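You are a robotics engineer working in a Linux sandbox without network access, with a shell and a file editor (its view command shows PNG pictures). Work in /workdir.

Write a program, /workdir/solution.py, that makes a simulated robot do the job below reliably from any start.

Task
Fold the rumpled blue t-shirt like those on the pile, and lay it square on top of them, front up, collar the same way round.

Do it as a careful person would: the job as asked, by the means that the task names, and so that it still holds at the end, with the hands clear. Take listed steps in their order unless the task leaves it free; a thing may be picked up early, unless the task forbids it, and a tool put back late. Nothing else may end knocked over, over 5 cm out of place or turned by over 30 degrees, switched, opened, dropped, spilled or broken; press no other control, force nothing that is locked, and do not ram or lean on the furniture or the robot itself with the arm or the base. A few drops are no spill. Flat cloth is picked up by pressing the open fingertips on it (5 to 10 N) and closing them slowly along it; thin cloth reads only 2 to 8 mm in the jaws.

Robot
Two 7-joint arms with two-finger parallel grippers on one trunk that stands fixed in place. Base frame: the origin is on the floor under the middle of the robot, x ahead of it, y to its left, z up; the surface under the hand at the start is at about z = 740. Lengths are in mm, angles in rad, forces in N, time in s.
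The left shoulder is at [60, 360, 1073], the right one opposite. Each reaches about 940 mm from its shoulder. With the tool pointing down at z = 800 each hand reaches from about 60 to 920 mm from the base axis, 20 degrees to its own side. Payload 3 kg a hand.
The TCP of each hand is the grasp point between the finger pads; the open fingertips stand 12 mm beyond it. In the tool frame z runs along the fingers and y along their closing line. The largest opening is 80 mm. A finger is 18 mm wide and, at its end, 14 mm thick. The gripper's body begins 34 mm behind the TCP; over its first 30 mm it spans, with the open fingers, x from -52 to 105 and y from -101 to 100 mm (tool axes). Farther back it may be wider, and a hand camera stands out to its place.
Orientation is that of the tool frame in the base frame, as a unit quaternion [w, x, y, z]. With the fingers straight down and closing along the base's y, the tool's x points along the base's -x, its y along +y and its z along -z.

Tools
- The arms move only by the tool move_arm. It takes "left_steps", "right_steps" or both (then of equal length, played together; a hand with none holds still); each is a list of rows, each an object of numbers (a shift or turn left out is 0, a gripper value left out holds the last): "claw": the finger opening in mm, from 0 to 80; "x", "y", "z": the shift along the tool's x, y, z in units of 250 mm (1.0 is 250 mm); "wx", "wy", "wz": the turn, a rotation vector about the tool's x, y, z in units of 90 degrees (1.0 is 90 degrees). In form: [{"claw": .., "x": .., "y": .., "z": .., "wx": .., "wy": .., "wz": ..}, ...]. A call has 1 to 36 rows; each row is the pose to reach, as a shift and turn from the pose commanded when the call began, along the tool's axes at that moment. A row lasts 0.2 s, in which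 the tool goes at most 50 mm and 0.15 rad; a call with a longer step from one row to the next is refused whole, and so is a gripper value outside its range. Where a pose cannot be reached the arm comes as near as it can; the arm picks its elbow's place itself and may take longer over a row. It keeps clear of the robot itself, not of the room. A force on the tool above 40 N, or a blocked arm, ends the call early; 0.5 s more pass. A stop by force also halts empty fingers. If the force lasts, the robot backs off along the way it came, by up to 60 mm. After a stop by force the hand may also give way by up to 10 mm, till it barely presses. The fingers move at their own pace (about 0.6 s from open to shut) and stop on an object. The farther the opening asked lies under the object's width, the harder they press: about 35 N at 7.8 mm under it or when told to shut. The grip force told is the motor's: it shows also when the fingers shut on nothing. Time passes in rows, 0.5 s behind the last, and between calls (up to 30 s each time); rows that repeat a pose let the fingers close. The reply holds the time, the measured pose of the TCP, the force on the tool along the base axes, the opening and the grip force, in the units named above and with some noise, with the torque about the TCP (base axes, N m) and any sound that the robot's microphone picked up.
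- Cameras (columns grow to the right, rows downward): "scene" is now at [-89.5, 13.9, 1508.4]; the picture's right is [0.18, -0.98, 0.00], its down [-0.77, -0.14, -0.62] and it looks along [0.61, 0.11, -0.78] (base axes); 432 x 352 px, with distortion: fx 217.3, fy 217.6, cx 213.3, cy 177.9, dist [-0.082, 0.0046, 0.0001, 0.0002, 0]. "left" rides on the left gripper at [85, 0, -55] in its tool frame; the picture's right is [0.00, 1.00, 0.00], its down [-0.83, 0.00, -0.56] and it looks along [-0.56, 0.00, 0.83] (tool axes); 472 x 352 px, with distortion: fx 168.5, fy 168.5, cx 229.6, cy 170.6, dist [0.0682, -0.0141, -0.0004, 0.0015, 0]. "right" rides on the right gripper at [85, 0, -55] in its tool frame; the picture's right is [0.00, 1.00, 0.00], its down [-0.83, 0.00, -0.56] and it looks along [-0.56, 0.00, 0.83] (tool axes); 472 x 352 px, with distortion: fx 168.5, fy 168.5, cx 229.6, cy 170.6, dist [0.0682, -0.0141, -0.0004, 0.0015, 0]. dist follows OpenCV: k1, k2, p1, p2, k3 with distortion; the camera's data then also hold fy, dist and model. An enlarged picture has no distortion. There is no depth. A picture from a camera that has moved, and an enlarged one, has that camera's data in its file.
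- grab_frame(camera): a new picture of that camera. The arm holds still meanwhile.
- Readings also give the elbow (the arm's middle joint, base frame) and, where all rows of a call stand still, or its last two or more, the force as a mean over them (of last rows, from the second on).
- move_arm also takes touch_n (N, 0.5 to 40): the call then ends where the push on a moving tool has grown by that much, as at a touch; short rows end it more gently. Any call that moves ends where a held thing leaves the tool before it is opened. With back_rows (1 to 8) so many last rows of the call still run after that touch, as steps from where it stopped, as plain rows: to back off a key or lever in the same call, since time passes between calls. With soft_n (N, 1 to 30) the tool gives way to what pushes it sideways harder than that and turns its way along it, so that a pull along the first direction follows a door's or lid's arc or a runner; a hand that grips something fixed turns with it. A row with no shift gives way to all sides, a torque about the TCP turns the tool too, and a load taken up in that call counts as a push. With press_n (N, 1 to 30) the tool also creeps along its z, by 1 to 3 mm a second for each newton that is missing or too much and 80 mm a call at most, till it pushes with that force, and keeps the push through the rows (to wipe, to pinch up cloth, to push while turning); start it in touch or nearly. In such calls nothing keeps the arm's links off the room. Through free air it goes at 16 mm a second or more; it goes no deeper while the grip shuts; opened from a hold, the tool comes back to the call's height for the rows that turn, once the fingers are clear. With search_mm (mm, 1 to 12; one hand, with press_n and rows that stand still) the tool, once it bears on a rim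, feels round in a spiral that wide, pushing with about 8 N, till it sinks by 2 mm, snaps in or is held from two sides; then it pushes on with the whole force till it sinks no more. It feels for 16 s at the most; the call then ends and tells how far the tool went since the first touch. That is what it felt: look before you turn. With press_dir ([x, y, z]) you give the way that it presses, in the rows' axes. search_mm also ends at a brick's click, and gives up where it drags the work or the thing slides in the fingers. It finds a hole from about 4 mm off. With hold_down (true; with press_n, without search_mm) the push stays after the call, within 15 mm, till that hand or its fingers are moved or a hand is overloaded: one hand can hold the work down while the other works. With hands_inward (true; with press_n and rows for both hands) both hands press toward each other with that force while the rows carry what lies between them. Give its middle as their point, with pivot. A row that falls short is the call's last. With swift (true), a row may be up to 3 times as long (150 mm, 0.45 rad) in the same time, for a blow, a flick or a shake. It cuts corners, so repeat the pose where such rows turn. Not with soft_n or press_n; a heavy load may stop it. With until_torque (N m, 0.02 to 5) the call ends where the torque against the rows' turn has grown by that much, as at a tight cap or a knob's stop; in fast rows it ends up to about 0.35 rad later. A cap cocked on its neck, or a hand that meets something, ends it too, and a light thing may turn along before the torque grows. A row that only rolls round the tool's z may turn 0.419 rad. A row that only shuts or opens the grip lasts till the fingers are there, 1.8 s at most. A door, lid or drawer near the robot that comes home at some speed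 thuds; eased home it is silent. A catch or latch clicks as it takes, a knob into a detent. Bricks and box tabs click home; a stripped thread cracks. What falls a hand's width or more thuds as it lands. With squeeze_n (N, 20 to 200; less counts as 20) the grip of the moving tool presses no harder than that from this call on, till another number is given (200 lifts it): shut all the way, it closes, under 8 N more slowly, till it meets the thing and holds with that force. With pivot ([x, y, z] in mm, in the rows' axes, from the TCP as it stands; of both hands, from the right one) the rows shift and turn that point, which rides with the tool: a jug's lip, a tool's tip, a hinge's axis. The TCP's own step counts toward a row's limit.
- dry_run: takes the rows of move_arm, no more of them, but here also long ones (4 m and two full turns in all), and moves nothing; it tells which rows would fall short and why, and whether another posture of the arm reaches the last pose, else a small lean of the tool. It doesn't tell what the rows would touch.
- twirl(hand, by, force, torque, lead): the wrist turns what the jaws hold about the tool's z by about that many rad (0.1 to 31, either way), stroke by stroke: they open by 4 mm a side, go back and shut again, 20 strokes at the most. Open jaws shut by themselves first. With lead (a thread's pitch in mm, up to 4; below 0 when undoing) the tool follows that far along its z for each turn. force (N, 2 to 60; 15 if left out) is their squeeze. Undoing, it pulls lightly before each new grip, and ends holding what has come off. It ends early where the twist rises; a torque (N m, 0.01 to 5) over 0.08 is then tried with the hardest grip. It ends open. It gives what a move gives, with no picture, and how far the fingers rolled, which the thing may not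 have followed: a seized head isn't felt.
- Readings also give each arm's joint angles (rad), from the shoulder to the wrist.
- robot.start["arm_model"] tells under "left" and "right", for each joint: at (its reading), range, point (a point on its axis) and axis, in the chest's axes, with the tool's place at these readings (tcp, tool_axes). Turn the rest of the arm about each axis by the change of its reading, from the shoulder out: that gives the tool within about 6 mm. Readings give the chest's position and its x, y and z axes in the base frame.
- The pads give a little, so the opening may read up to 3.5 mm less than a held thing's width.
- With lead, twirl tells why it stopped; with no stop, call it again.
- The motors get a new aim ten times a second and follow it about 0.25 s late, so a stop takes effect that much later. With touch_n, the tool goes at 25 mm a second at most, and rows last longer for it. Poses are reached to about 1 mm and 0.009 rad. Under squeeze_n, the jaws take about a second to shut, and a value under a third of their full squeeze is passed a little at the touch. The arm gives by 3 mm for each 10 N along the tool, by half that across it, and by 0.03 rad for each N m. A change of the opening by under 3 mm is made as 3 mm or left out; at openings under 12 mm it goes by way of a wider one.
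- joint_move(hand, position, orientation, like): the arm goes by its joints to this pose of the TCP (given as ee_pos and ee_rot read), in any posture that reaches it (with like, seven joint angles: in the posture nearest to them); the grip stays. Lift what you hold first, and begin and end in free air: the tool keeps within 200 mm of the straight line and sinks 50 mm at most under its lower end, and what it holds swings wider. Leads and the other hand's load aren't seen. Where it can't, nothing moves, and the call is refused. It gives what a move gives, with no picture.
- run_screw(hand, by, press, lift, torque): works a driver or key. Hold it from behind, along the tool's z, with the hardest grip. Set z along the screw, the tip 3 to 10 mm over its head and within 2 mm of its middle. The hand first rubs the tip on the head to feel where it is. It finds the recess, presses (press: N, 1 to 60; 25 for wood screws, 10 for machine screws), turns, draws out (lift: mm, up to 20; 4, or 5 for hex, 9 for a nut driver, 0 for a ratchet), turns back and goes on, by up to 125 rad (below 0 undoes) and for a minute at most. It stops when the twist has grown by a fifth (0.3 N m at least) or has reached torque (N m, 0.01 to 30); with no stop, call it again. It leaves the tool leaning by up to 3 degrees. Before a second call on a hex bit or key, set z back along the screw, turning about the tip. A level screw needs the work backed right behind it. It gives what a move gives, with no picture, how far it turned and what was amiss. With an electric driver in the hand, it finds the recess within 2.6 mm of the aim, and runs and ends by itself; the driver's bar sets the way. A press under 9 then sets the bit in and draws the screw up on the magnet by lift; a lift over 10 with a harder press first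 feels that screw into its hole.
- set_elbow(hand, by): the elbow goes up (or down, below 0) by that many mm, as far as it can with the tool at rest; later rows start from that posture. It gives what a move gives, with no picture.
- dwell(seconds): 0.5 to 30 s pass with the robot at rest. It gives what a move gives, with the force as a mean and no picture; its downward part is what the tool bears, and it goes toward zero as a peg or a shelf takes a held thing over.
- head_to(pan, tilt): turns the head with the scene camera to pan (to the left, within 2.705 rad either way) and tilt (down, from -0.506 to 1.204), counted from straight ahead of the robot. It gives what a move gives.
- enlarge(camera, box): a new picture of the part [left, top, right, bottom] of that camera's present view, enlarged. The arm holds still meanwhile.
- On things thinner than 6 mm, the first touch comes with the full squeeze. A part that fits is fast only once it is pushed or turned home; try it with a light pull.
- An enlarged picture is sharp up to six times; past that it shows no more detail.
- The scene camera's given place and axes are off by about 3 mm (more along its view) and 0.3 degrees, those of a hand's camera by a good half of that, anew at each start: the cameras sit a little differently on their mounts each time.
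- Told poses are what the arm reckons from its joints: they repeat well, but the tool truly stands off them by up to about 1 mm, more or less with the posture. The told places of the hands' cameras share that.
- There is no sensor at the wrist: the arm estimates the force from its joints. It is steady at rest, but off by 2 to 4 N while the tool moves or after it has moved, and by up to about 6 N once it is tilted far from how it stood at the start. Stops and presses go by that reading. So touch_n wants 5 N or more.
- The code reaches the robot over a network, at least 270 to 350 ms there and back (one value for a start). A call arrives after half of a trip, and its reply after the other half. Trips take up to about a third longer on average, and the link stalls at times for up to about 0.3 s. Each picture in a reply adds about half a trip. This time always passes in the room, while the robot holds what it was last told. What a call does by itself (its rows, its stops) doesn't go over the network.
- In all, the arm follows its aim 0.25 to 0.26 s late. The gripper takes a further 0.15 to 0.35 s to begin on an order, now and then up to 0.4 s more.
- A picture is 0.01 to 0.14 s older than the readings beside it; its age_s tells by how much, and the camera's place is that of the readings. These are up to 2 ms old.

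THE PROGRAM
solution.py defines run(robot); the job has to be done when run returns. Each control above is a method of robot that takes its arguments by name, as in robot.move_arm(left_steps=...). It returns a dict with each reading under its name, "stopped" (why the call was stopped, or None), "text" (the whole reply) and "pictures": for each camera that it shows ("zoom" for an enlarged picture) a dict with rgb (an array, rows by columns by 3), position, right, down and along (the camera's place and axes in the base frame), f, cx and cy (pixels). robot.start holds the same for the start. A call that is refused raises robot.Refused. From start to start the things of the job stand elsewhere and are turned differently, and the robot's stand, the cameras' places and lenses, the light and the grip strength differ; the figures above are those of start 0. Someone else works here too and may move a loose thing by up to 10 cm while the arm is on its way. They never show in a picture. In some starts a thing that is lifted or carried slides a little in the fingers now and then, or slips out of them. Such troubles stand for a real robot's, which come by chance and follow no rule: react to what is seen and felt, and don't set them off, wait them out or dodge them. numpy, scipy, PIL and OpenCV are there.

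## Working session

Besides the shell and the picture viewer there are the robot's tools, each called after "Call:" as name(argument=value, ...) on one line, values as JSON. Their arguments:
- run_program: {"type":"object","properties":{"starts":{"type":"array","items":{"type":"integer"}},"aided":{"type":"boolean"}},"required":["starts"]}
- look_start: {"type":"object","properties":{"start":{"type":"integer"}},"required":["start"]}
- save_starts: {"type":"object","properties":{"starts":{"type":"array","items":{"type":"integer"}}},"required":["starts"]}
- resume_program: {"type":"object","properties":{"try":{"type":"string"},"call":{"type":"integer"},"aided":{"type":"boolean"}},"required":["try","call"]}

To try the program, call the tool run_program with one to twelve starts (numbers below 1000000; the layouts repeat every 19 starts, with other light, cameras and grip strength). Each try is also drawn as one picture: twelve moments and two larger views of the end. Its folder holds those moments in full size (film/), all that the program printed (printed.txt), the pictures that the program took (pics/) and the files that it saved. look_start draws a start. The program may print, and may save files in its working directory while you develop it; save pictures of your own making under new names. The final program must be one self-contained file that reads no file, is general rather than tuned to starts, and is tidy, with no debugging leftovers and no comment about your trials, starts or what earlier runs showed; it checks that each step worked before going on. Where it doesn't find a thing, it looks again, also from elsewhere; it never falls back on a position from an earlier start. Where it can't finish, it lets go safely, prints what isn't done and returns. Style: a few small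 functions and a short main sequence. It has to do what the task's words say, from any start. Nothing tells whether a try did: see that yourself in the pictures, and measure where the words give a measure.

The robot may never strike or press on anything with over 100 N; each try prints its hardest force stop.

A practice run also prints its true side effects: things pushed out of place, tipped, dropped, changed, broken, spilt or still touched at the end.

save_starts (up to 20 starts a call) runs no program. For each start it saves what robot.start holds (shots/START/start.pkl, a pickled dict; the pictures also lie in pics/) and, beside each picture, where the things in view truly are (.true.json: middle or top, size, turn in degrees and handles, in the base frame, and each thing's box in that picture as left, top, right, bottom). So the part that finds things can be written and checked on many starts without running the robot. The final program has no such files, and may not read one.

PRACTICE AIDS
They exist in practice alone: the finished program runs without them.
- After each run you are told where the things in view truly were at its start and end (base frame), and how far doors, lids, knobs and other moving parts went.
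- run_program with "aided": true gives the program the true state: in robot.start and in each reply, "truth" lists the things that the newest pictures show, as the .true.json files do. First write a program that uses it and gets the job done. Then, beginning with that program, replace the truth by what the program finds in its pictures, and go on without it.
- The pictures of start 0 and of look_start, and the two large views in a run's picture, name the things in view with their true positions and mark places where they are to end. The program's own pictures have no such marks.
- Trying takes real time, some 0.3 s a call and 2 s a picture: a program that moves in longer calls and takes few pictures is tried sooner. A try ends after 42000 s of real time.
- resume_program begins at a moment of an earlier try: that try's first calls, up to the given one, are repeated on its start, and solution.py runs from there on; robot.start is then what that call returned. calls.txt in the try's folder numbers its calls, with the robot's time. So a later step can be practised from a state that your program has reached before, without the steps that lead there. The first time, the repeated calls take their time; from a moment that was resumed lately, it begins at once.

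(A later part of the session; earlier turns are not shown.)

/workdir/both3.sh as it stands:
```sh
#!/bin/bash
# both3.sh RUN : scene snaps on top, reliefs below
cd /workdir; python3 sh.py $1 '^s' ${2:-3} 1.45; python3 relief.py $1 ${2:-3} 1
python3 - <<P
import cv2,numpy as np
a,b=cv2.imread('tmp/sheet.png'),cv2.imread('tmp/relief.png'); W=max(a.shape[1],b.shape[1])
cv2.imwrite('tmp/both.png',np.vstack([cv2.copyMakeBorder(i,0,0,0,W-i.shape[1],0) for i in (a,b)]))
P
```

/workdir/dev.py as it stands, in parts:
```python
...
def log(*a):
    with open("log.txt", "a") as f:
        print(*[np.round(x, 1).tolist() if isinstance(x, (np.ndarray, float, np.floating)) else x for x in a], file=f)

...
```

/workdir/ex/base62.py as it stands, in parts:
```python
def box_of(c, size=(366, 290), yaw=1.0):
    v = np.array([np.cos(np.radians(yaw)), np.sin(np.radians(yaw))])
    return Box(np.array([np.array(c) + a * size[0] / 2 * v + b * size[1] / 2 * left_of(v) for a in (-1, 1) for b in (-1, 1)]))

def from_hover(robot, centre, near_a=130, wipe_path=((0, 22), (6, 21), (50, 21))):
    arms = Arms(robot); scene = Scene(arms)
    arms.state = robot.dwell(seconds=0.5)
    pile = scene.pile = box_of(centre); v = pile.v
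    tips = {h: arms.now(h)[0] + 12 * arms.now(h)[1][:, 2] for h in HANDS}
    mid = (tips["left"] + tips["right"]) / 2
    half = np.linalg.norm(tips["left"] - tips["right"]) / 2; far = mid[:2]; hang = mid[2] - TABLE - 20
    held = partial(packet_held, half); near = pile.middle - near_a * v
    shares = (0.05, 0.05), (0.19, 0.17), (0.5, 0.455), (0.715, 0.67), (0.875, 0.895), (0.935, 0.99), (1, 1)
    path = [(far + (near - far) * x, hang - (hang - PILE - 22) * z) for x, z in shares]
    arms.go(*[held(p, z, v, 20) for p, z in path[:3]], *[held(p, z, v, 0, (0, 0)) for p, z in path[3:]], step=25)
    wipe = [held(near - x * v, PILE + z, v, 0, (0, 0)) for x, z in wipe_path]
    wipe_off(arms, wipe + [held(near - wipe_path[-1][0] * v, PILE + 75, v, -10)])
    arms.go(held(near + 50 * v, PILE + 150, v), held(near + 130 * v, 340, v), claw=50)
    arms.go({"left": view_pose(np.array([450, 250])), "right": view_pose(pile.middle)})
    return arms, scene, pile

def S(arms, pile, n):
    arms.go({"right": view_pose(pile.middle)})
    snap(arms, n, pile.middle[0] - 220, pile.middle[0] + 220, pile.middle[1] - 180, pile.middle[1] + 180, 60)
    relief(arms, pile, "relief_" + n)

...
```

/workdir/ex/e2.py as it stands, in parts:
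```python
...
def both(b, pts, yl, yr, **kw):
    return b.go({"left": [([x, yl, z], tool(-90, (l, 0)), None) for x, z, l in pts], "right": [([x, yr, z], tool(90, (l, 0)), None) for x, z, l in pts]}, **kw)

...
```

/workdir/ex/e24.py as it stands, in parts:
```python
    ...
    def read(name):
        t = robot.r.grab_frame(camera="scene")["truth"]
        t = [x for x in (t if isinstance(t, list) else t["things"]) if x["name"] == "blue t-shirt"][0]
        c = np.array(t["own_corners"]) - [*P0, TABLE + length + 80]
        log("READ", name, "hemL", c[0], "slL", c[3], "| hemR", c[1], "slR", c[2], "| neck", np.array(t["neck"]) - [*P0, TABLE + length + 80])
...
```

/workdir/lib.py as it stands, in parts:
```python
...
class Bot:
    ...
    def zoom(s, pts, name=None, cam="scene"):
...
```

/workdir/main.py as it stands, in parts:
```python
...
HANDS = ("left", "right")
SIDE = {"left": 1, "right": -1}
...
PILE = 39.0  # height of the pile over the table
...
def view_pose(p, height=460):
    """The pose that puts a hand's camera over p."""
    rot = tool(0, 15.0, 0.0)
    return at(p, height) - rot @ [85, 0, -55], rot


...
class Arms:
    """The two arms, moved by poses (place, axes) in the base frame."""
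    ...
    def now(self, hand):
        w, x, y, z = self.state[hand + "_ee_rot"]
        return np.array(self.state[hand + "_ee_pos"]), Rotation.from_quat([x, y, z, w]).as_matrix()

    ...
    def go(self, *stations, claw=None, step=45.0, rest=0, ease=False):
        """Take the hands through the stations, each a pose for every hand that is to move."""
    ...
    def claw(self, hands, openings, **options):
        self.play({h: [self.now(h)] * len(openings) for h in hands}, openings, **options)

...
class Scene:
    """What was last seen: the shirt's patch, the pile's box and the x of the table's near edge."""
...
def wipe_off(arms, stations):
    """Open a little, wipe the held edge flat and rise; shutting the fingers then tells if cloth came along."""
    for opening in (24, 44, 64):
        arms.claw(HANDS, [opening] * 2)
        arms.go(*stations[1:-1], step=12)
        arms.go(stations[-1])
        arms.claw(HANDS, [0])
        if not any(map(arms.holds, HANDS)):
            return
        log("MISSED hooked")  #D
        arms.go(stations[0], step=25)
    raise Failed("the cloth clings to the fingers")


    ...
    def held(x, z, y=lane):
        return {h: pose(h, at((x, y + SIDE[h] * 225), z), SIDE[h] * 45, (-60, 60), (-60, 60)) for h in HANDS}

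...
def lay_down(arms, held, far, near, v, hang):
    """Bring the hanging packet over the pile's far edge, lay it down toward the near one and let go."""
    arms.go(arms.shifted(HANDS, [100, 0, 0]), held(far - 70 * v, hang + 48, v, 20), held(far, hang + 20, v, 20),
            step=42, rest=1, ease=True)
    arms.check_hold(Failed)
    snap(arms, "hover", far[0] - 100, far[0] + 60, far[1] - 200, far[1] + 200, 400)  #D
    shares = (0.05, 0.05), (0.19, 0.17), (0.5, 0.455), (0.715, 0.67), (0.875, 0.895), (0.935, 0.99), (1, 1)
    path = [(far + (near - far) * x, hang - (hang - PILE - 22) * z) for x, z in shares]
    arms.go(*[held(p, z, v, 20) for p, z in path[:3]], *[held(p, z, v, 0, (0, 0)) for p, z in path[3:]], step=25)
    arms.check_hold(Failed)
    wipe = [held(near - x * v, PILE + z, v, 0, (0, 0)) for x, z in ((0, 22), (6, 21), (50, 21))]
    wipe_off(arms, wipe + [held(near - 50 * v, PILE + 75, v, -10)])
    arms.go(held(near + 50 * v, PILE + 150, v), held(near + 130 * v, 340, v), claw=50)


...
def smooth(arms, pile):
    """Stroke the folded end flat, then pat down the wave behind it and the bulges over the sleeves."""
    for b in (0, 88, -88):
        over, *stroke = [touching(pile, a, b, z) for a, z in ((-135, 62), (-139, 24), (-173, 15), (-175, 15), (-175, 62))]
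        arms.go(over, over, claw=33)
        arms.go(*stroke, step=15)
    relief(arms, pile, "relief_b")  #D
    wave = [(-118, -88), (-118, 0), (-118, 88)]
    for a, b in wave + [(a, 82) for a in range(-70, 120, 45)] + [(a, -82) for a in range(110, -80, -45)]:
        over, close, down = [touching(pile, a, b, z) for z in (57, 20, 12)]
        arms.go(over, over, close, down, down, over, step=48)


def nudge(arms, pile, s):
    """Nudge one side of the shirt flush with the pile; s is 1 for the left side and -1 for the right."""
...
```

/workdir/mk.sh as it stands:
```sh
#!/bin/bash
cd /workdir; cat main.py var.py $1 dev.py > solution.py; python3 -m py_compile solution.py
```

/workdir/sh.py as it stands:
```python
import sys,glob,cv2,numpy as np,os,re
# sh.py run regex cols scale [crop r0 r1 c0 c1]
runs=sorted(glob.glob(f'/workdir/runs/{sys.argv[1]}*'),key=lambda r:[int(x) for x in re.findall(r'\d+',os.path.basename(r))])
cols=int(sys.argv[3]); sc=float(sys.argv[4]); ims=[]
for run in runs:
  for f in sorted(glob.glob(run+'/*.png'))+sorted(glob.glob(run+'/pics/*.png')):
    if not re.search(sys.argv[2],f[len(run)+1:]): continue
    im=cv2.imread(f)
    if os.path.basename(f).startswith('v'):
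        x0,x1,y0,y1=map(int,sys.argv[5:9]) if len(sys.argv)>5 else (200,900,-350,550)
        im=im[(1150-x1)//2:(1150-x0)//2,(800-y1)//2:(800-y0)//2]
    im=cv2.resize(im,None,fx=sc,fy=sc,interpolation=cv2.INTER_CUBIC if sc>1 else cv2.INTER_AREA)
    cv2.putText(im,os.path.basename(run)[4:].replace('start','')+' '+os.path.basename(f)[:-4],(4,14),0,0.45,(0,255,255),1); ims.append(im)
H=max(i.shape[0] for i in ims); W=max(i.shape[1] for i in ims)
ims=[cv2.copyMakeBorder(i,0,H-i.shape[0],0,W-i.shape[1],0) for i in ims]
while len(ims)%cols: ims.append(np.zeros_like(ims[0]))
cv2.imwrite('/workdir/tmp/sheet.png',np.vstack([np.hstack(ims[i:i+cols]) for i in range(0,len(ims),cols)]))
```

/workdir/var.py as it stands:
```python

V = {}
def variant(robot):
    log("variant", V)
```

```bash
cd /workdir; python3 sum.py 050 | sed 's/edges \[\[.*\]\] //' | cut -c1-260; for k in a b c; do R=_$k python3 relief.py 050 4 0.9 | cut -c1-70; cp tmp/relief.png tmp/rel_$k.png; done
```

```text
2:  P 388 294 276 o8.1/6.5 skew 0.7 far [174.0,1.1] done [2.7, -7.1] 380.2 291.2 done [-1.5, -7.5] 380.7 291.9 
     necks [760,-391,810][761,-391,810][750,-401,781][748,-400,781] sleeves [596,-426,780][566,-313,780] top_z: 818
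8:  P 379 281 262 o6.8/7.0 skew 1.9 far [174.0,2.2] done [2.1, 5.3] 372.6 291.4 done [-0.7, 2.4] 366.9 298.4 
     necks [663,-372,807][667,-372,807][645,-367,781][642,-368,781] sleeves [467,-391,780][504,-362,785] top_z: 815
13:  P 392 309 294 o6.5/7.3 skew 25.9 far [165.6,12.2] !!MISSED hooked done [-20.4, -3.5] 384.0 324.0 done [-20.4, -2.5] 388.0 318.0 !!<run_path>.Failed: the shirt stands 34 mm over the pile's edge 
     necks [705,-457,812][656,-489,781][652,-488,781] sleeves [472,-549,780][531,-449,785] top_z: 815
114:  P 374 298 267 o6.2/8.1 skew 5.8 far [174.0,2.0] done [3.7, 9.6] 370.4 308.4 done [-2.2, 2.6] 372.7 305.1 
     necks [719,-380,801][725,-380,801][695,-373,781][692,-375,781] sleeves [561,-463,780][558,-361,780] top_z: 816
117:  P 390 304 294 o7.0/7.0 skew 3.5 far [174.0,0.8] done [5.5, -2.8] 380.0 310.0 done [5.5, -3.8] 384.0 308.0 
     necks [667,-486,811][666,-486,811][654,-486,781][653,-485,781] sleeves [460,-538,782][463,-388,780] top_z: 817
118:  P 386 286 265 o6.8/6.3 skew 7.6 far [174.0,2.2] done [10.3, 2.0] 364.9 295.4 done [9.3, 1.5] 364.5 300.5 
     necks [675,-430,797][682,-430,797][665,-432,772][664,-431,774] sleeves [548,-533,780][462,-408,784] top_z: 814
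120:  P 380 284 270 o6.2/6.1 skew 1.6 far [174.0,1.1] done [2.8, -0.4] 375.3 282.4 done [1.7, -0.4] 369.5 286.4 
     necks [669,-397,805][671,-397,806][646,-398,781][644,-397,781] sleeves [479,-461,780][474,-372,784] top_z: 818
123:  P 375 301 288 o7.2/7.2 skew 8.9 far [174.0,-0.7] done [4.8, 9.9] 373.9 303.9 done [2.4, 4.4] 380.6 305.5 
     necks [663,-374,791][670,-374,791][661,-369,779][658,-368,780] sleeves [499,-410,780][513,-367,785] top_z: 816
127:  P 383 296 277 o6.5/7.3 skew 4.0 far [159.6,20.2] done [0.8, 7.2] 375.2 292.6 done [-0.2, 5.3] 374.9 297.3 
     necks [705,-461,789][706,-461,789][696,-466,781] sleeves [550,-566,780][533,-459,781] top_z: 817
128:  P 384 294 266 o7.0/7.8 skew 6.7 far [174.0,-0.6] done [5.4, 14.2] 377.2 300.5 done [5.0, 12.7] 382.4 299.1 
     necks [663,-320,806][670,-320,807][654,-327,781][652,-329,781] sleeves [490,-422,780][505,-322,780] top_z: 814
129:  P 392 285 266 o6.8/7.3 skew 4.0 far [174.0,2.2] done [3.8, 6.8] 382.0 299.5 done [0.5, 4.0] 382.2 298.5 
     necks [717,-430,806][718,-430,806][704,-435,781][701,-435,781] sleeves [564,-498,780][560,-423,792] top_z: 811
131:  P 386 278 260 o7.4/8.0 skew 2.5 far [174.0,-0.6] done [5.3, 0.8] 372.0 286.0 done [3.5, 0.6] 371.8 287.5 
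     necks [672,-485,803][650,-482,781][646,-480,781] sleeves [516,-579,780][445,-454,780] top_z: 816
2 far-5 near-1 L-7 R+4 | h 30 sd 8.9 max 46 steep 12% | L 127 133 130 
8 far-4 near+4 L+7 R-3 | h 28 sd 8.5 max 47 steep 16% | L 120 130 136 
13 far-39 near+18 L+12 R+17 | h 28 sd 8.8 max 44 steep 17% | L 145 152
114 far+3 near-6 L+16 R-1 | h 27 sd 8.5 max 47 steep 10% | L 125 132 1
117 far+1 near-3 L+1 R+10 | h 26 sd 9.8 max 44 steep 11% | L 137 138 1
118 far+6 near-17 L+1 R-4 | h 27 sd 9.8 max 46 steep 18% | L  98 131 1
120 far-1 near+1 L-5 R-5 | h 31 sd 9.2 max 52 steep 20% | L 125 131 13
123 far+5 near+1 L+17 R+2 | h 26 sd 10.3 max 47 steep 15% | L 136 143 
127 far-10 near-2 L+11 R-4 | h 31 sd 9.8 max 54 steep 15% | L 136 143 
128 far+1 near-1 L+22 R-14 | h 29 sd 8.6 max 42 steep 9% | L 133 142 1
129 far-1 near-3 L+9 R-6 | h 29 sd 6.7 max 42 steep 10% | L 130 139 14
131 far-4 near-2 L-2 R-10 | h 34 sd 9.5 max 50 steep 15% | L 132 137 1
2 far+4 near+7 L-7 R+4 | h 29 sd 9.2 max 46 steep 10% | L 130 133 130 
8 far+1 near+8 L+7 R-0 | h 28 sd 8.2 max 46 steep 13% | L 126 133 138 
13 far-41 near+18 L+12 R+15 | h 27 sd 8.6 max 42 steep 11% | L 148 154
114 far-9 near+5 L+13 R+4 | h 25 sd 8.5 max 42 steep 12% | L 129 135 1
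117 far-3 near+2 L+1 R+11 | h 25 sd 9.9 max 44 steep 9% | L 137 140 14
118 far+8 near-18 L+1 R-4 | h 27 sd 9.4 max 44 steep 12% | L 123 134 1
120 far-1 near+2 L-3 R-5 | h 30 sd 8.8 max 50 steep 18% | L 131 132 13
123 far+2 near+4 L+17 R+2 | h 26 sd 9.3 max 47 steep 10% | L 140 146 1
127 far-12 near+3 L+12 R+0 | h 29 sd 10.4 max 54 steep 12% | L 139 145
128 far+4 near-3 L+20 R-11 | h 28 sd 8.5 max 42 steep 6% | L 138 145 1
129 far-15 near+4 L+11 R-3 | h 27 sd 6.4 max 40 steep 6% | L 134 142 1
131 far-5 near-1 L-2 R-10 | h 33 sd 9.0 max 50 steep 10% | L 135 137 1
2 far+1 near+5 L-7 R+7 | h 25 sd 8.0 max 40 steep 10% | L 129 133 133 
8 far+2 near+8 L+2 R+3 | h 23 sd 7.0 max 36 steep 7% | L 124 135 139 1
13 far-44 near+20 L+9 R+15 | h 23 sd 7.6 max 38 steep 8% | L 148 151 1
114 far-3 near+6 L+9 R+7 | h 21 sd 7.2 max 34 steep 9% | L 129 135 143
117 far-3 near+0 L-0 R+10 | h 22 sd 9.0 max 40 steep 7% | L 135 140 14
118 far+6 near-17 L+3 R+1 | h 22 sd 7.9 max 36 steep 7% | L 120 134 13
120 far-4 near+1 L-0 R-1 | h 25 sd 7.7 max 38 steep 13% | L 134 132 13
123 far+11 near+7 L+11 R+3 | h 24 sd 7.3 max 36 steep 8% | L 139 145 1
127 far-10 near-0 L+9 R+0 | h 25 sd 7.2 max 40 steep 8% | L 139 143 14
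128 far+4 near-4 L+17 R-11 | h 23 sd 7.5 max 35 steep 6% | L 136 145 1
129 far-10 near+3 L+8 R-3 | h 23 sd 5.7 max 32 steep 4% | L 134 143 14
131 far-8 near-2 L-2 R-7 | h 28 sd 7.8 max 41 steep 8% | L 135 137 138
```

View /workdir/tmp/rel_c.png

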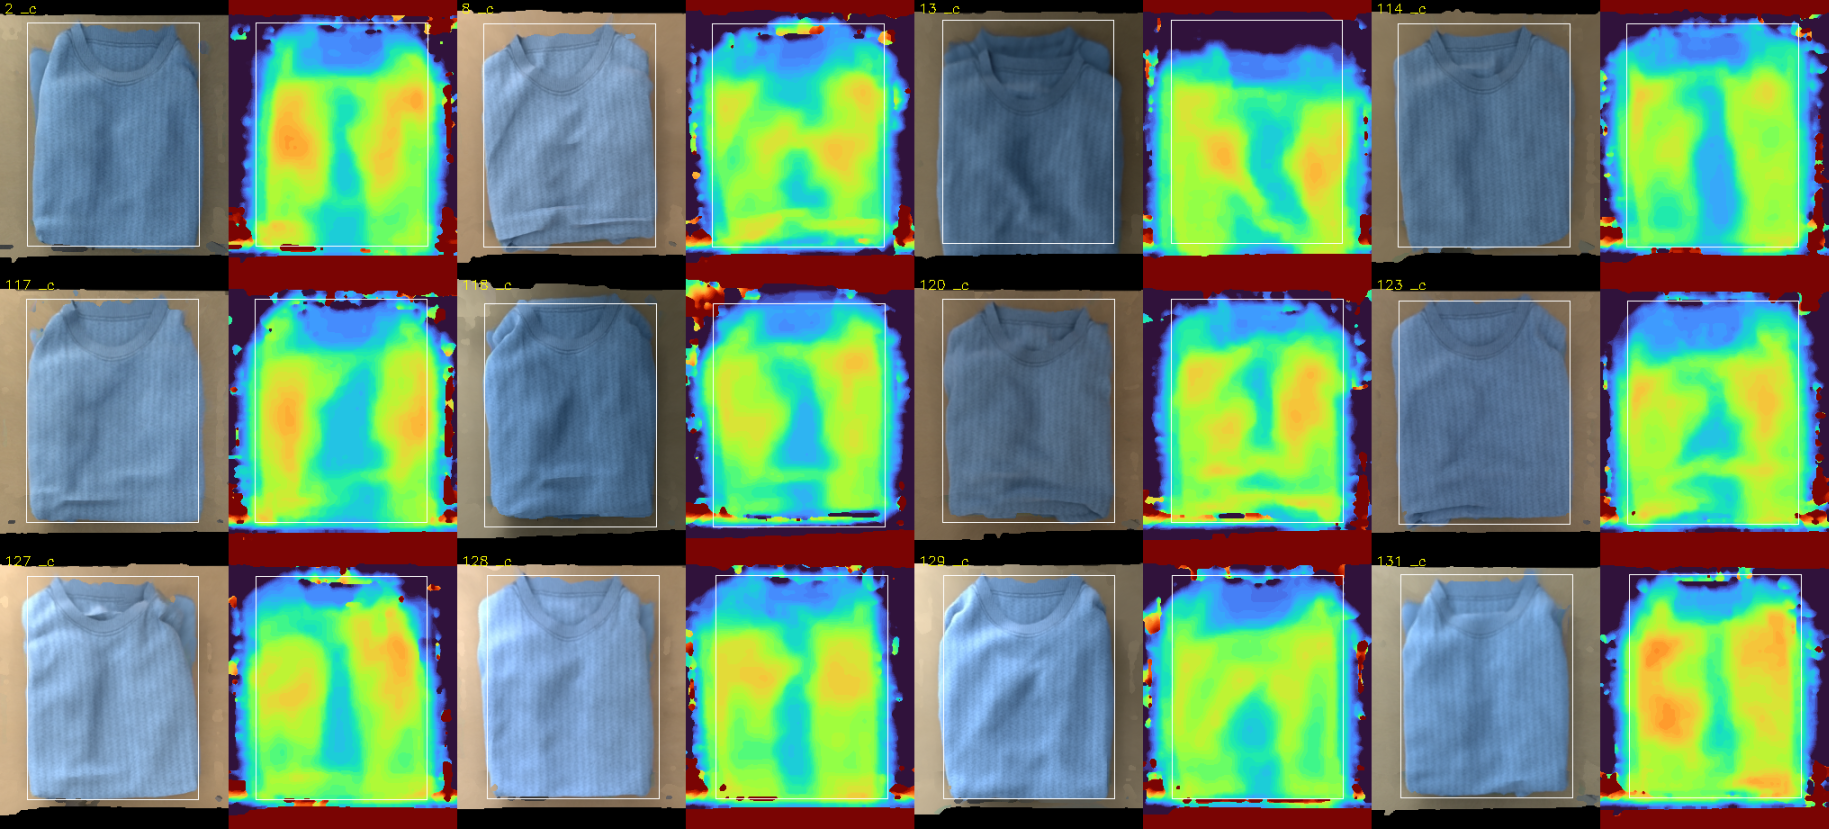

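```bash
cd /workdir; awk '/^package/{f=1} f' runs/050_start13/log.txt | grep -v "grab_frame\|enlarge" | sed 's/ q\[[^]]*\]//g' | cut -c1-200 | head -32; ls runs/050_start13 | tr '\n' ' '; python3 sh.py 050_start13 '^v.*(side|package)' 3 1.6 200 800 -300 450
```

```text
package 392.6 309.3 294.0 edges [[140, 139, 137, 131, 123], [-146, -155, -169, -179, -177]]
#53 move_arm t=106.0/1319 l[552,269,1125] F0.0 o35.2 r[573,-489,1124] F1.2 o35.4
pile [514.4, -484.5] 1.0 360.8 286.0
#55 move_arm t=110.3/1322 l[680,163,868] F-0.5 o62.1 r[678,-62,868] F-0.8 o62.4
wrong left 0 0
wrong right 0 0
#58 move_arm t=113.3/1342 l[679,162,762] F-0.5 o62.1 r[679,-63,762] F-0.5 o62.4
#59 move_arm t=122.3/1577 l[658,158,760] F8.8 o7.4 r[656,-61,758] F10.1 o7.8
#60 move_arm t=124.0/1620 l[654,158,767] F1.7 o6.5 r[653,-61,764] F-1.1 o7.3
length 330.3 skew 25.9 far [165.6, 12.2]
#61 move_arm t=129.2/1740 l[747,165,1091] F-2.5 o6.3 r[747,-67,1090] F-1.2 o7.0
#62 move_arm t=132.4/1811 l[577,164,1172] F-1.0 o6.3 r[575,-66,1171] F-1.3 o7.0
#63 move_arm t=138.0/1922 l[671,-350,1152] F-4.0 o6.2 r[677,-587,1161] F-1.7 o7.0
   truth {centre: [678, -468, 1013], corners: [[656, -603, 901], [694, -618, 1154], [729, -350, 1069], [671, -320, 1140]], top_z: 1185, own_corners: [[644, -426, 906], [653, -542, 930], [629, -509, 94
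   truth {centre: [678, -468, 1013], corners: [[656, -604, 901], [694, -618, 1154], [729, -351, 1069], [670, -320, 1140]], top_z: 1185, own_corners: [[643, -427, 905], [653, -542, 930], [630, -508, 94
#66 move_arm t=144.1/2069 l[383,-371,814] F-0.5 o6.2 r[386,-605,813] F-0.9 o7.2
#67 move_arm t=145.7/2109 l[382,-371,813] F-1.5 o24.1 r[387,-605,813] F-1.1 o24.1
#68 move_arm t=147.5/2153 l[333,-371,812] F-1.4 o24.2 r[336,-602,812] F-1.4 o24.2
#69 move_arm t=148.8/2185 l[334,-371,865] F0.4 o24.2 r[339,-603,866] F-2.8 o24.2
#70 move_arm t=154.6/2318 l[334,-371,866] F0.1 o0.0 r[339,-603,866] F-2.5 o7.5
MISSED hooked
#71 move_arm t=156.2/2356 l[383,-370,813] F-0.9 o0.0 r[386,-602,814] F6.7 o7.9
#72 move_arm t=158.5/2421 l[382,-370,813] F-0.6 o44.1 r[386,-603,814] F-0.1 o43.7
#73 move_arm t=160.3/2465 l[333,-372,811] F-0.8 o44.2 r[337,-602,810] F-1.2 o43.8
#74 move_arm t=161.5/2491 l[334,-371,865] F-1.6 o44.2 r[338,-603,866] F-2.0 o43.8
#75 move_arm t=163.4/2511 l[334,-371,866] F-1.4 o0.0 r[338,-603,866] F-2.1 o0.0
#76 move_arm t=165.6/2513 l[511,-365,1089] F-2.2 o49.6 r[518,-598,1090] F-0.8 o50.0
#77 move_arm t=170.0/2515 l[519,249,1122] F-0.3 o49.6 r[582,-486,1126] F-0.7 o50.0
#78 move_arm t=171.9/2516 l[519,249,1122] F-0.3 o49.6 r[563,-483,1124] F0.5 o50.0
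   truth {centre: [465, -488, 793], corners: [[300, -612, 744], [618, -634, 781], [646, -352, 787], [323, -350, 792]], top_z: 822, own_corners: [[556, -439, 781], [532, -568, 780], [471, -549, 780], [
done [-20.4, -3.5] 384.0 324.0
#80 move_arm t=174.2/2518 l[519,249,1122] F-0.4 o49.6 r[552,-375,1145] F-0.3 o50.0
calls.txt film film.png log.txt pics printed.txt relief_a.pkl relief_b.pkl relief_c.pkl s065_hover.png s113_done.png solution.py v005_start.png v022_side.png v037_side.png v052_package.png v054_pile.png v079_pile.png v112_pile.png 
```

View /workdir/tmp/sheet.png

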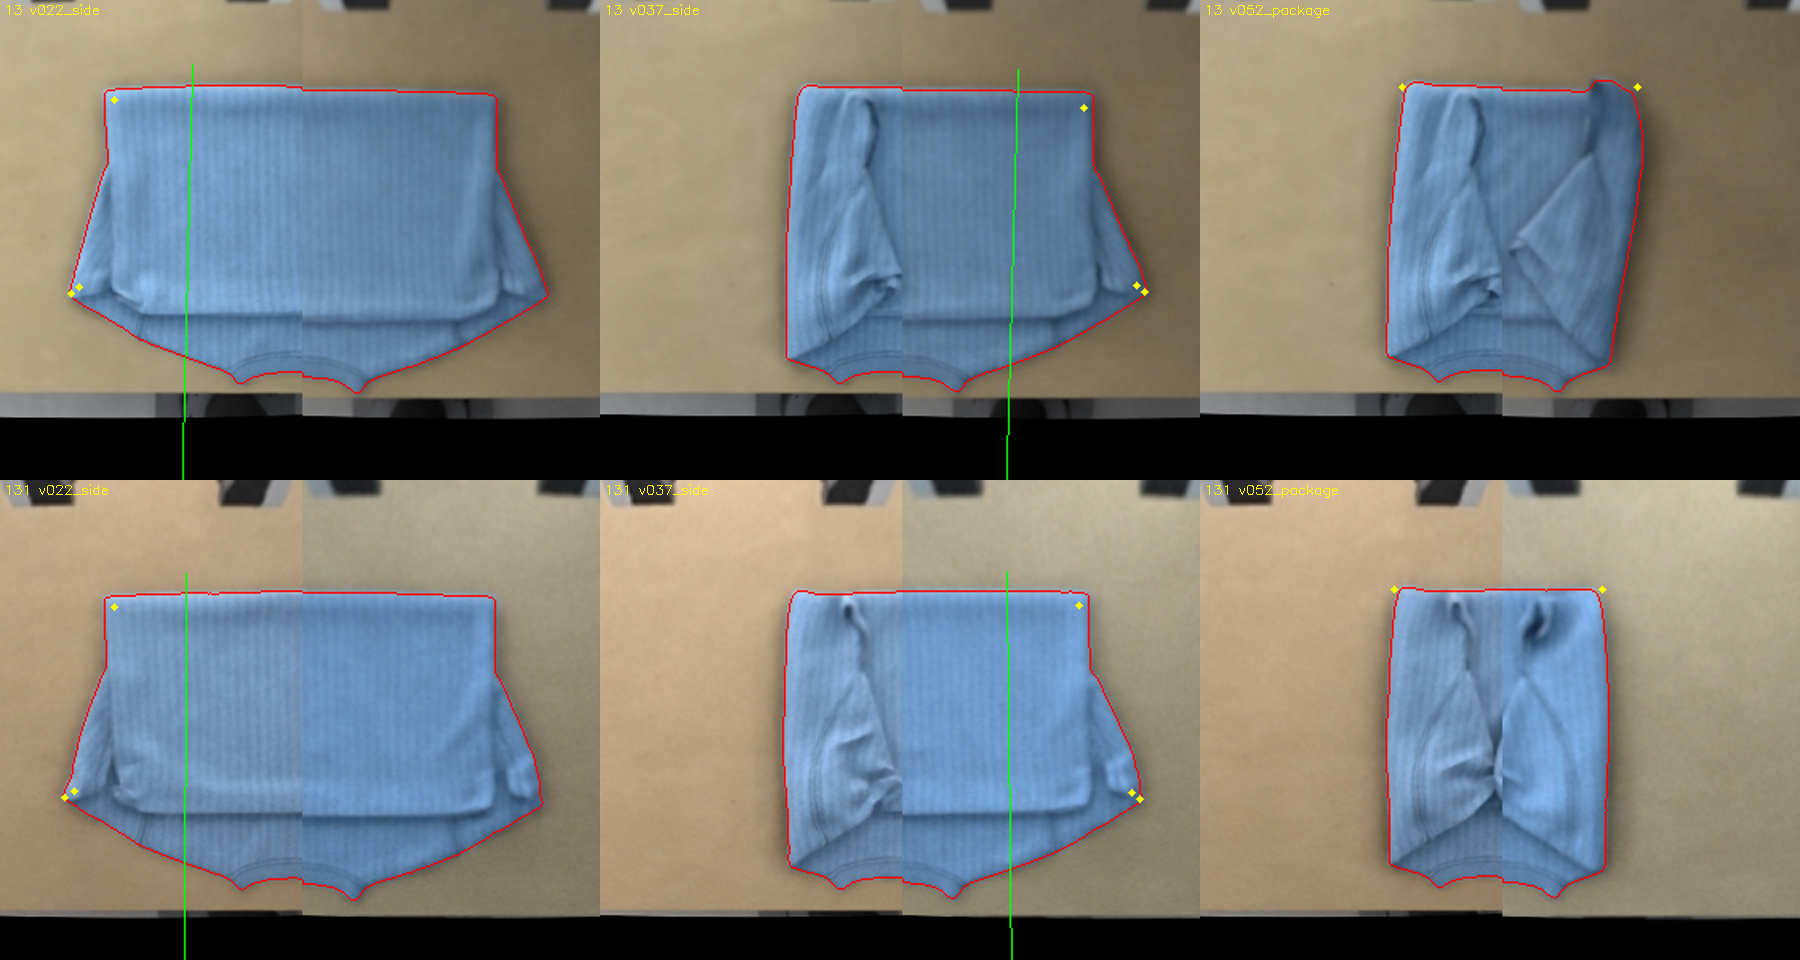

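```bash
cd /workdir; cat > tmp/folds.py <<'E'
import sys,re,glob
for r in sorted(sum([glob.glob(f'/workdir/runs/{a}*') for a in sys.argv[1:]],[])):
    try: L=open(r+'/log.txt').read().split('\n')
    except: continue
    out=[r.split('/')[-1][1:].replace('start','')]
    for i,l in enumerate(L):
        if l.startswith(('left length','right length')):
            k=0 if l.startswith('left') else 1
            mv=[x for x in L[i:] if 'move_arm' in x and x.startswith('#')]
            os_=[re.findall(r' o([\d.]+)',x) for x in mv[:9]]
            os_=[o for o in os_ if float(o[k])<15 and float(o[k])>0.5][:4]
            out.append('| '+l[0]+' side '+' '.join(o[k] for o in os_)+' slv '+' '.join(o[1-k] for o in os_))
        if l.startswith('package'):
            out.append('| '+l[l.index('[['):].replace('np.float64','').replace(', ',','));break
    print(*out)
E
python3 tmp/folds.py 050 044 041
```

```text
41_1 | l side 2.5 2.5 2.5 slv 5.0 4.8 4.8 | r side  slv  | r side  slv  | r side  slv 
41_10 | l side 3.1 3.1 3.1 slv 4.3 4.3 4.1 | r side 3.6 3.6 3.6 slv 4.1 4.1 3.8 | [[135,132,131,127,122],[-139,-138,-139,-137,-132]]
41_14 | l side  slv  | l side  slv  | l side  slv 
41_17 | l side 2.9 2.9 2.9 slv 2.7 2.7 2.5 | r side 2.7 2.5 2.7 slv 4.0 3.8 4.0 | [[145,146,147,145,142],[-137,-142,-146,-145,-140]]
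41_2 | l side 2.9 2.6 2.6 slv 2.9 2.9 2.6 | r side 2.6 2.6 2.6 slv 3.4 3.4 3.6 | [[148,146,145,143,137],[-148,-150,-154,-158,-155]]
41_20 | l side 3.4 3.4 3.4 slv 3.1 3.1 3.1 | r side  slv  | r side  slv  | r side  slv 
41_22 | l side 3.6 3.4 3.4 slv 3.4 3.4 3.2 | r side 2.4 2.4 2.4 slv 3.6 3.6 3.6 | [[140,142,142,140,136],[-140,-144,-148,-148,-140]]
41_24 | l side 2.9 2.9 2.9 slv 4.3 4.0 4.0 | r side 4.0 3.6 3.6 slv 3.6 3.2 3.2 | [[141,136,135,135,130],[-146,-143,-143,-140,-133]]
41_39 | l side 2.4 2.4 2.4 slv 4.2 4.2 3.6 | r side 3.2 3.0 3.0 slv 4.4 4.4 4.2 | [[142,142,142,139,135],[-140,-140,-138,-138,-134]]
41_51 | l side 2.5 2.5 2.3 slv 4.2 4.2 4.0 | r side 2.5 2.3 2.5 slv 4.8 4.8 4.8 | [[146,146,147,146,140],[-136,-138,-141,-140,-138]]
41_70 | l side 2.7 2.7 2.7 slv 4.8 4.6 4.4 | r side 3.4 3.2 3.2 slv 4.4 4.4 4.2 | [[143,140,137,136,131],[-143,-144,-147,-146,-143]]
41_8 | l side 2.5 2.5 2.5 slv 4.6 4.6 4.4 | r side 2.5 2.5 2.5 slv 3.6 3.6 3.6 | [[138,139,140,140,137],[-142,-145,-150,-150,-147]]
44_0 | l side 3.1 3.1 3.1 slv 2.4 2.4 2.4 | r side 3.7 3.7 3.7 slv 3.4 3.1 3.1 | [[206,214,212,207,205],[-78,-78,-76,-73,-69]]
44_1 | l side 2.8 2.8 2.8 slv 3.1 2.8 2.8 | r side 2.5 2.5 2.5 slv 3.9 3.6 3.6 | [[140,142,140,138,130],[-138,-142,-146,-146,-144]]
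44_10 | l side 4.3 4.3 4.3 slv 4.6 4.3 4.8 | r side 3.8 3.6 3.8 slv 4.1 3.8 3.8 | [[145,143,143,141,137],[-139,-145,-147,-143,-141]]
44_13 | l side 3.7 3.5 3.4 slv 4.0 3.9 3.9 | r side 2.3 2.3 2.3 slv 3.3 3.3 3.3 | [[138,135,133,128,124],[-144,-151,-156,-160,-159]]
44_14 | l side 3.3 3.3 3.3 slv 5.9 4.0 4.0 | r side 3.6 3.6 3.6 slv 3.6 3.6 3.6 | [[146,143,142,139,134],[-152,-149,-148,-147,-144]]
44_15 | l side 4.8 4.5 4.5 slv 6.3 6.0 4.5 | r side 3.6 3.3 3.3 slv 4.8 4.5 4.5 | [[138,139,137,134,133],[-144,-145,-145,-142,-137]]
44_17 | l side 2.5 2.5 2.5 slv 4.0 4.0 3.6 | r side 2.7 2.7 2.7 slv 3.4 3.4 3.6 | [[138,141,145,144,143],[-142,-145,-149,-146,-139]]
44_20 | l side 2.5 2.5 2.5 slv 5.0 5.0 4.6 | r side 3.4 3.4 3.4 slv 3.4 3.4 3.4
44_3 | l side 2.3 2.3 2.3 slv 4.1 4.1 4.1 | r side 2.6 2.6 2.6 slv 3.5 3.5 3.5 | [[142,142,145,145,141],[-136,-140,-143,-143,-139]]
44_4 | l side 2.8 2.8 2.8 slv 3.8 3.8 3.8 | r side 2.4 2.4 2.4 slv 3.8 3.8 3.7 | [[138,142,139,136,134],[-142,-143,-145,-142,-137]]
44_7 | l side 2.5 2.5 2.5 slv 5.5 5.2 5.2 | r side 3.8 3.6 3.6 slv 4.8 4.6 5.0 | [[142,141,139,137,135],[-150,-144,-143,-141,-139]]
44_9 | l side 3.5 3.5 3.5 slv 3.5 3.5 3.5 | r side 2.4 2.4 2.4 slv 3.5 3.5 3.5
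50_114 | l side 2.5 2.5 2.5 slv 4.7 4.3 4.3 | r side 2.8 2.8 2.8 slv 2.5 2.5 2.5 | [[141,139,137,132,129],[-156,-153,-154,-148,-141]]
50_117 | l side 2.5 2.5 2.5 slv 4.2 4.2 4.2 | r side 2.5 2.5 2.5 slv 3.4 3.4 3.4 | [[145,146,148,149,147],[-145,-148,-152,-155,-155]]
50_118 | l side 2.9 2.7 2.9 slv 4.2 4.2 4.2 | r side 3.2 3.1 3.1 slv 3.7 3.7 3.7 | [[145,142,139,133,128],[-139,-140,-142,-141,-142]]
50_120 | l side 2.3 2.3 2.3 slv 4.6 4.3 4.0 | r side 3.8 3.8 3.8 slv 3.8 3.7 3.8 | [[142,139,141,138,135],[-136,-143,-141,-140,-139]]
50_123 | l side 2.9 2.6 2.6 slv 4.6 4.6 4.6 | r side 3.8 3.8 3.8 slv 3.8 3.8 3.8 | [[144,143,144,140,137],[-150,-149,-157,-160,-155]]
50_127 | l side 2.9 2.7 2.7 slv 4.4 4.2 4.2 | r side 3.1 2.9 3.1 slv 3.4 3.4 3.4 | [[145,140,139,138,137],[-149,-148,-151,-152,-145]]
50_128 | l side 2.7 2.3 2.3 slv 4.3 4.3 3.9 | r side 3.5 3.1 3.1 slv 3.5 3.5 3.5 | [[145,143,139,133,128],[-143,-145,-149,-147,-144]]
50_129 | l side 2.6 2.6 2.6 slv 4.4 4.4 4.4 | r side 3.6 3.4 3.6 slv 4.7 4.4 4.7 | [[147,143,140,136,131],[-137,-139,-142,-142,-139]]
50_13 | l side 2.5 2.5 2.5 slv 3.7 3.7 3.6 | r side 2.4 2.4 2.4 slv 3.4 3.4 3.2 | [[140,139,137,131,123],[-146,-155,-169,-179,-177]]
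50_131 | l side 2.4 2.4 2.4 slv 4.2 4.0 4.0 | r side 2.8 2.8 2.8 slv 2.8 2.8 2.6 | [[134,136,138,134,129],[-136,-138,-140,-138,-135]]
50_2 | l side 2.6 2.6 2.6 slv 2.9 2.9 2.6 | r side 2.6 2.3 2.3 slv 3.6 3.6 3.6 | [[142,144,148,148,141],[-144,-144,-146,-144,-141]]
50_8 | l side 2.5 2.5 2.5 slv 4.2 4.2 4.2 | r side 3.4 3.4 3.4 slv 3.6 3.6 3.6 | [[137,137,137,137,131],[-137,-141,-143,-141,-135]]
```

```bash
cd /workdir; python3 - <<'E'
s=open('ex/base62.py').read()
s=s.replace('''    wipe = [held(near - x * v, PILE + z, v, 0, (0, 0)) for x, z in wipe_path]
    wipe_off(arms, wipe + [held(near - wipe_path[-1][0] * v, PILE + 75, v, -10)])
    arms.go(held(near + 50 * v, PILE + 150, v), held(near + 130 * v, 340, v), claw=50)
    arms.go({"left": view_pose(np.array([450, 250])), "right": view_pose(pile.middle)})
    return arms, scene, pile
''','''    release(arms, held, near, pile)
    return arms, scene, pile

def from_down(robot, centre):
    arms = Arms(robot); scene = Scene(arms)
    arms.state = robot.dwell(seconds=0.5)
    pile = scene.pile = box_of(centre)
    tips = {h: arms.now(h)[0] + 12 * arms.now(h)[1][:, 2] for h in HANDS}
    half = np.linalg.norm(tips["left"] - tips["right"]) / 2
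    release(arms, partial(packet_held, half), (tips["left"] + tips["right"])[:2] / 2, pile)
    return arms, scene, pile

def release(arms, held, near, pile):
    v = pile.v; Z = lambda n: zoom(arms, n, (60, 60, 400, 320))
    low = lambda x, z=21: held(near - x * v, PILE + z, v, 0, (0, 0))
    Z("down")
    if V["mode"] == "wide":
        arms.go(low(10), claw=44, rest=2); Z("open")
        arms.go(low(60), step=12); Z("wiped")
        arms.go(held(near - 60 * v, PILE + 75, v, -10)); Z("risen")
    else:
        wipe_off(arms, [low(0, 22), low(6), low(50), held(near - 50 * v, PILE + 75, v, -10)])
    arms.go(held(near + 50 * v, PILE + 150, v), held(near + 130 * v, 340, v), claw=50)
    arms.go({"left": view_pose(np.array([450, 250])), "right": view_pose(pile.middle)})
''')
open('ex/base62.py','w').write(s)
E
cat ex/base62.py > ex/e42.py; cat >> ex/e42.py <<'E'

def run(robot):
    V["mode"] = "wide"
    arms, scene, pile = from_hover(robot, (570, -385))
    S(arms, pile, "a")
    smooth(arms, pile)
    S(arms, pile, "c")
E
./mk.sh ex/e42.py; sed -n 62,70p runs/050_start13/calls.txt
```

```text
62 132.4 s move_arm
63 138.0 s move_arm
64 138.3 s grab_frame
65 138.7 s enlarge
66 144.1 s move_arm
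67 145.7 s move_arm
68 147.5 s move_arm
69 148.8 s move_arm
70 154.6 s move_arm
```

Call:
resume_program(try="047_start116", call=62, aided=true)

```text
start 116: the program ran to its end; ended at 245 s after 63 calls; force stops 0; side effects: none; picture: runs/051_start116/film.png
truly, at the start (base frame, mm): blue t-shirt middle [676.0, 109.0, 751.0], its own corners (two of the hem, then the upper outer ends) [[416.0, 324.0, 742.0], [448.0, -116.0, 741.0], [830.0, -140.0, 763.0], [806.0, 350.0, 741.0]], the middle of its top edge [835.0, 105.0, 742.0], 56% lying open; folded blue t-shirt middle [574.0, -384.0, 769.0], turned -89.0 degrees; folded blue t-shirt middle [591.0, -379.0, 749.0], turned -91.0 degrees
truly, at the end (base frame, mm): blue t-shirt middle [551.0, -391.0, 791.0], its own corners (two of the hem, then the upper outer ends) [[601.0, -339.0, 782.0], [643.0, -454.0, 785.0], [601.0, -440.0, 780.0], [580.0, -327.0, 782.0]], the middle of its top edge [738.0, -396.0, 781.0], 29% lying open; folded blue t-shirt middle [574.0, -384.0, 769.0], turned -89.0 degrees; folded blue t-shirt middle [591.0, -379.0, 749.0], turned -91.0 degrees
```

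```bash
cd /workdir; python3 sh.py 051 '^z' 2 0.75; cp tmp/sheet.png tmp/a.png; ./both3.sh 051; python3 - <<'P'
import cv2,numpy as np
a,b=cv2.imread('tmp/a.png'),cv2.imread('tmp/both.png'); W=max(a.shape[1],b.shape[1])
cv2.imwrite('tmp/both.png',np.vstack([cv2.copyMakeBorder(i,0,0,0,W-i.shape[1],0) for i in (a,b)])[:, :1530])
P
```

```text
116 far-5 near-1 L+7 R+18 | h 28 sd 7.8 max 42 steep 12% | L 126 136 136 141 150 138 126 | R 136 142 147 156 160 156 152
116 far-5 near+0 L+7 R+19 | h 28 sd 7.3 max 42 steep 9% | L 130 138 136 141 150 138 126 | R 140 148 152 158 162 158 154
116 far-6 near+0 L+7 R+16 | h 24 sd 7.2 max 38 steep 8% | L 129 138 138 142 150 138 130 | R 138 147 153 156 158 156 152
```

View /workdir/tmp/both.png

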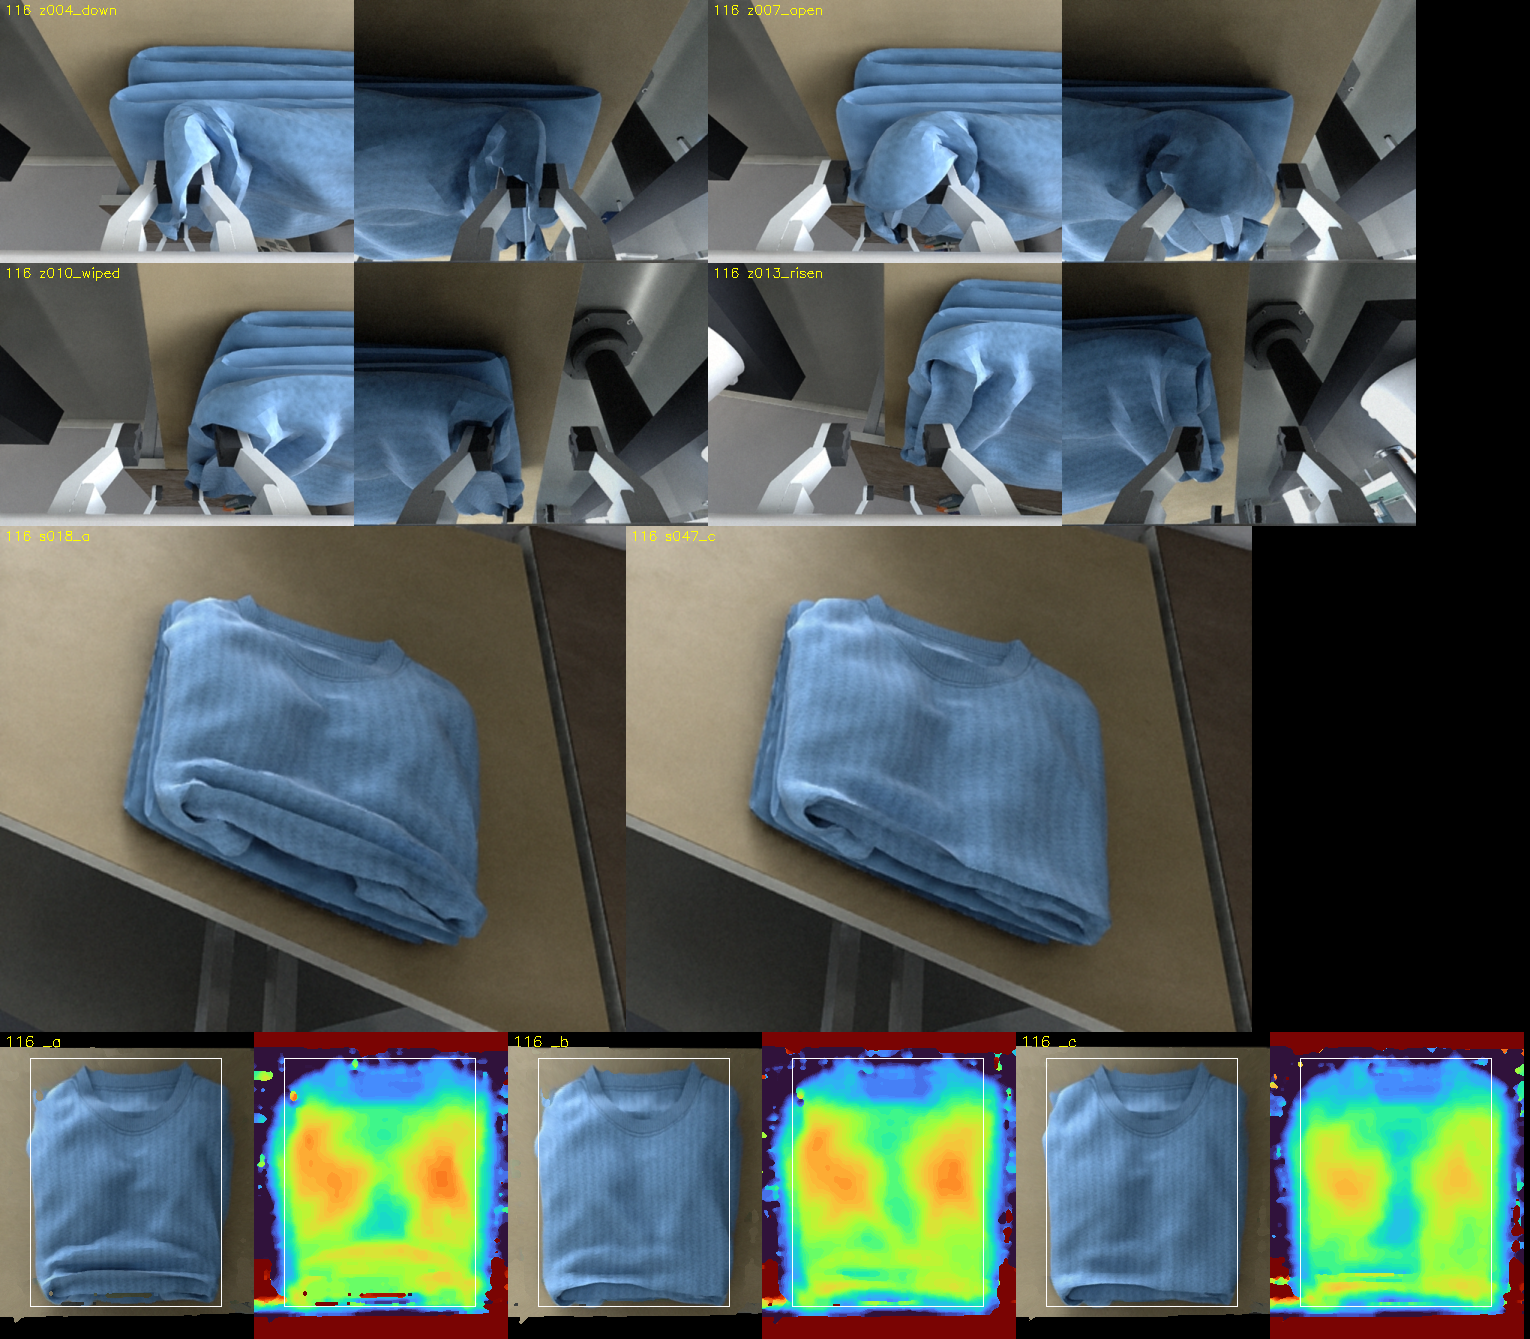

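```bash
cd /workdir; python3 - <<'E'
s=open('main.py').read()
s=s.replace('''    """Open a little, wipe the held edge flat and rise; shutting the fingers then tells if cloth came along."""
    for opening in (24, 44, 64):
        arms.claw(HANDS, [opening] * 2)
        arms.go(*stations[1:-1], step=12)
''','''    """Open, wipe the held edge flat and rise; shutting the fingers then tells if cloth came along."""
    for opening in (44, 60, 76):
        arms.claw(HANDS, [opening - 20] * 2)
        arms.go(*stations[1:-1], claw=opening, step=12)
''')
s=s.replace('((0, 22), (6, 21), (50, 21))]','((0, 22), (6, 21), (60, 21))]').replace('held(near - 50 * v, PILE + 75, v, -10)','held(near - 60 * v, PILE + 75, v, -10)')
s=s.replace('((-135, 62), (-139, 24), (-173, 15), (-175, 15), (-175, 62))','((-135, 62), (-141, 24), (-178, 15), (-180, 15), (-180, 62))')
open('main.py','w').write(s)
s=open('ex/base62.py').read()
s=s.replace('''    else:
        wipe_off(arms, [low(0, 22), low(6), low(50), held(near - 50 * v, PILE + 75, v, -10)])
''','''    elif V["mode"] == "old":
        for o in (24, 44):
            arms.claw(HANDS, [o] * 2); arms.go(low(6), low(50), step=12); Z("wiped"); arms.go(held(near - 50 * v, PILE + 75, v, -10)); Z("risen"); arms.claw(HANDS, [0])
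            if not any(map(arms.holds, HANDS)): break
            arms.go(low(0, 22), step=25)
    else:
        wipe_off(arms, [low(0, 22), low(6), low(60), held(near - 60 * v, PILE + 75, v, -10)])
''')
open('ex/base62.py','w').write(s)
E
cat ex/base62.py > ex/e43.py; cat >> ex/e43.py <<'E'

def run(robot):
    V["mode"] = "new"
    arms, scene, pile = from_down(robot, (514.4, -484.5))
    S(arms, pile, "a")
    smooth(arms, pile)
    for s in SIDE.values(): nudge(arms, pile, s)
    S(arms, pile, "c")
E
./mk.sh ex/e43.py
```

```text
(no output)
```

Call:
resume_program(try="050_start13", call=66, aided=true)

```text
start 13: the program ran to its end; ended at 259 s after 61 calls; force stops 0; side effects: none; picture: runs/052_start13/film.png
truly, at the start (base frame, mm): blue t-shirt middle [622.0, -20.0, 751.0], its own corners (two of the hem, then the upper outer ends) [[361.0, 193.0, 742.0], [395.0, -247.0, 741.0], [778.0, -268.0, 763.0], [750.0, 222.0, 741.0]], the middle of its top edge [781.0, -23.0, 742.0], 56% lying open; folded blue t-shirt middle [524.0, -484.0, 769.0], turned -89.0 degrees; folded blue t-shirt middle [541.0, -479.0, 749.0], turned -91.0 degrees
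truly, at the end (base frame, mm): blue t-shirt middle [485.0, -480.0, 791.0], its own corners (two of the hem, then the upper outer ends) [[564.0, -434.0, 781.0], [553.0, -560.0, 780.0], [486.0, -544.0, 782.0], [537.0, -444.0, 783.0]], the middle of its top edge [679.0, -458.0, 781.0], 31% lying open; folded blue t-shirt middle [524.0, -484.0, 769.0], turned -89.0 degrees; folded blue t-shirt middle [541.0, -479.0, 749.0], turned -91.0 degrees
```

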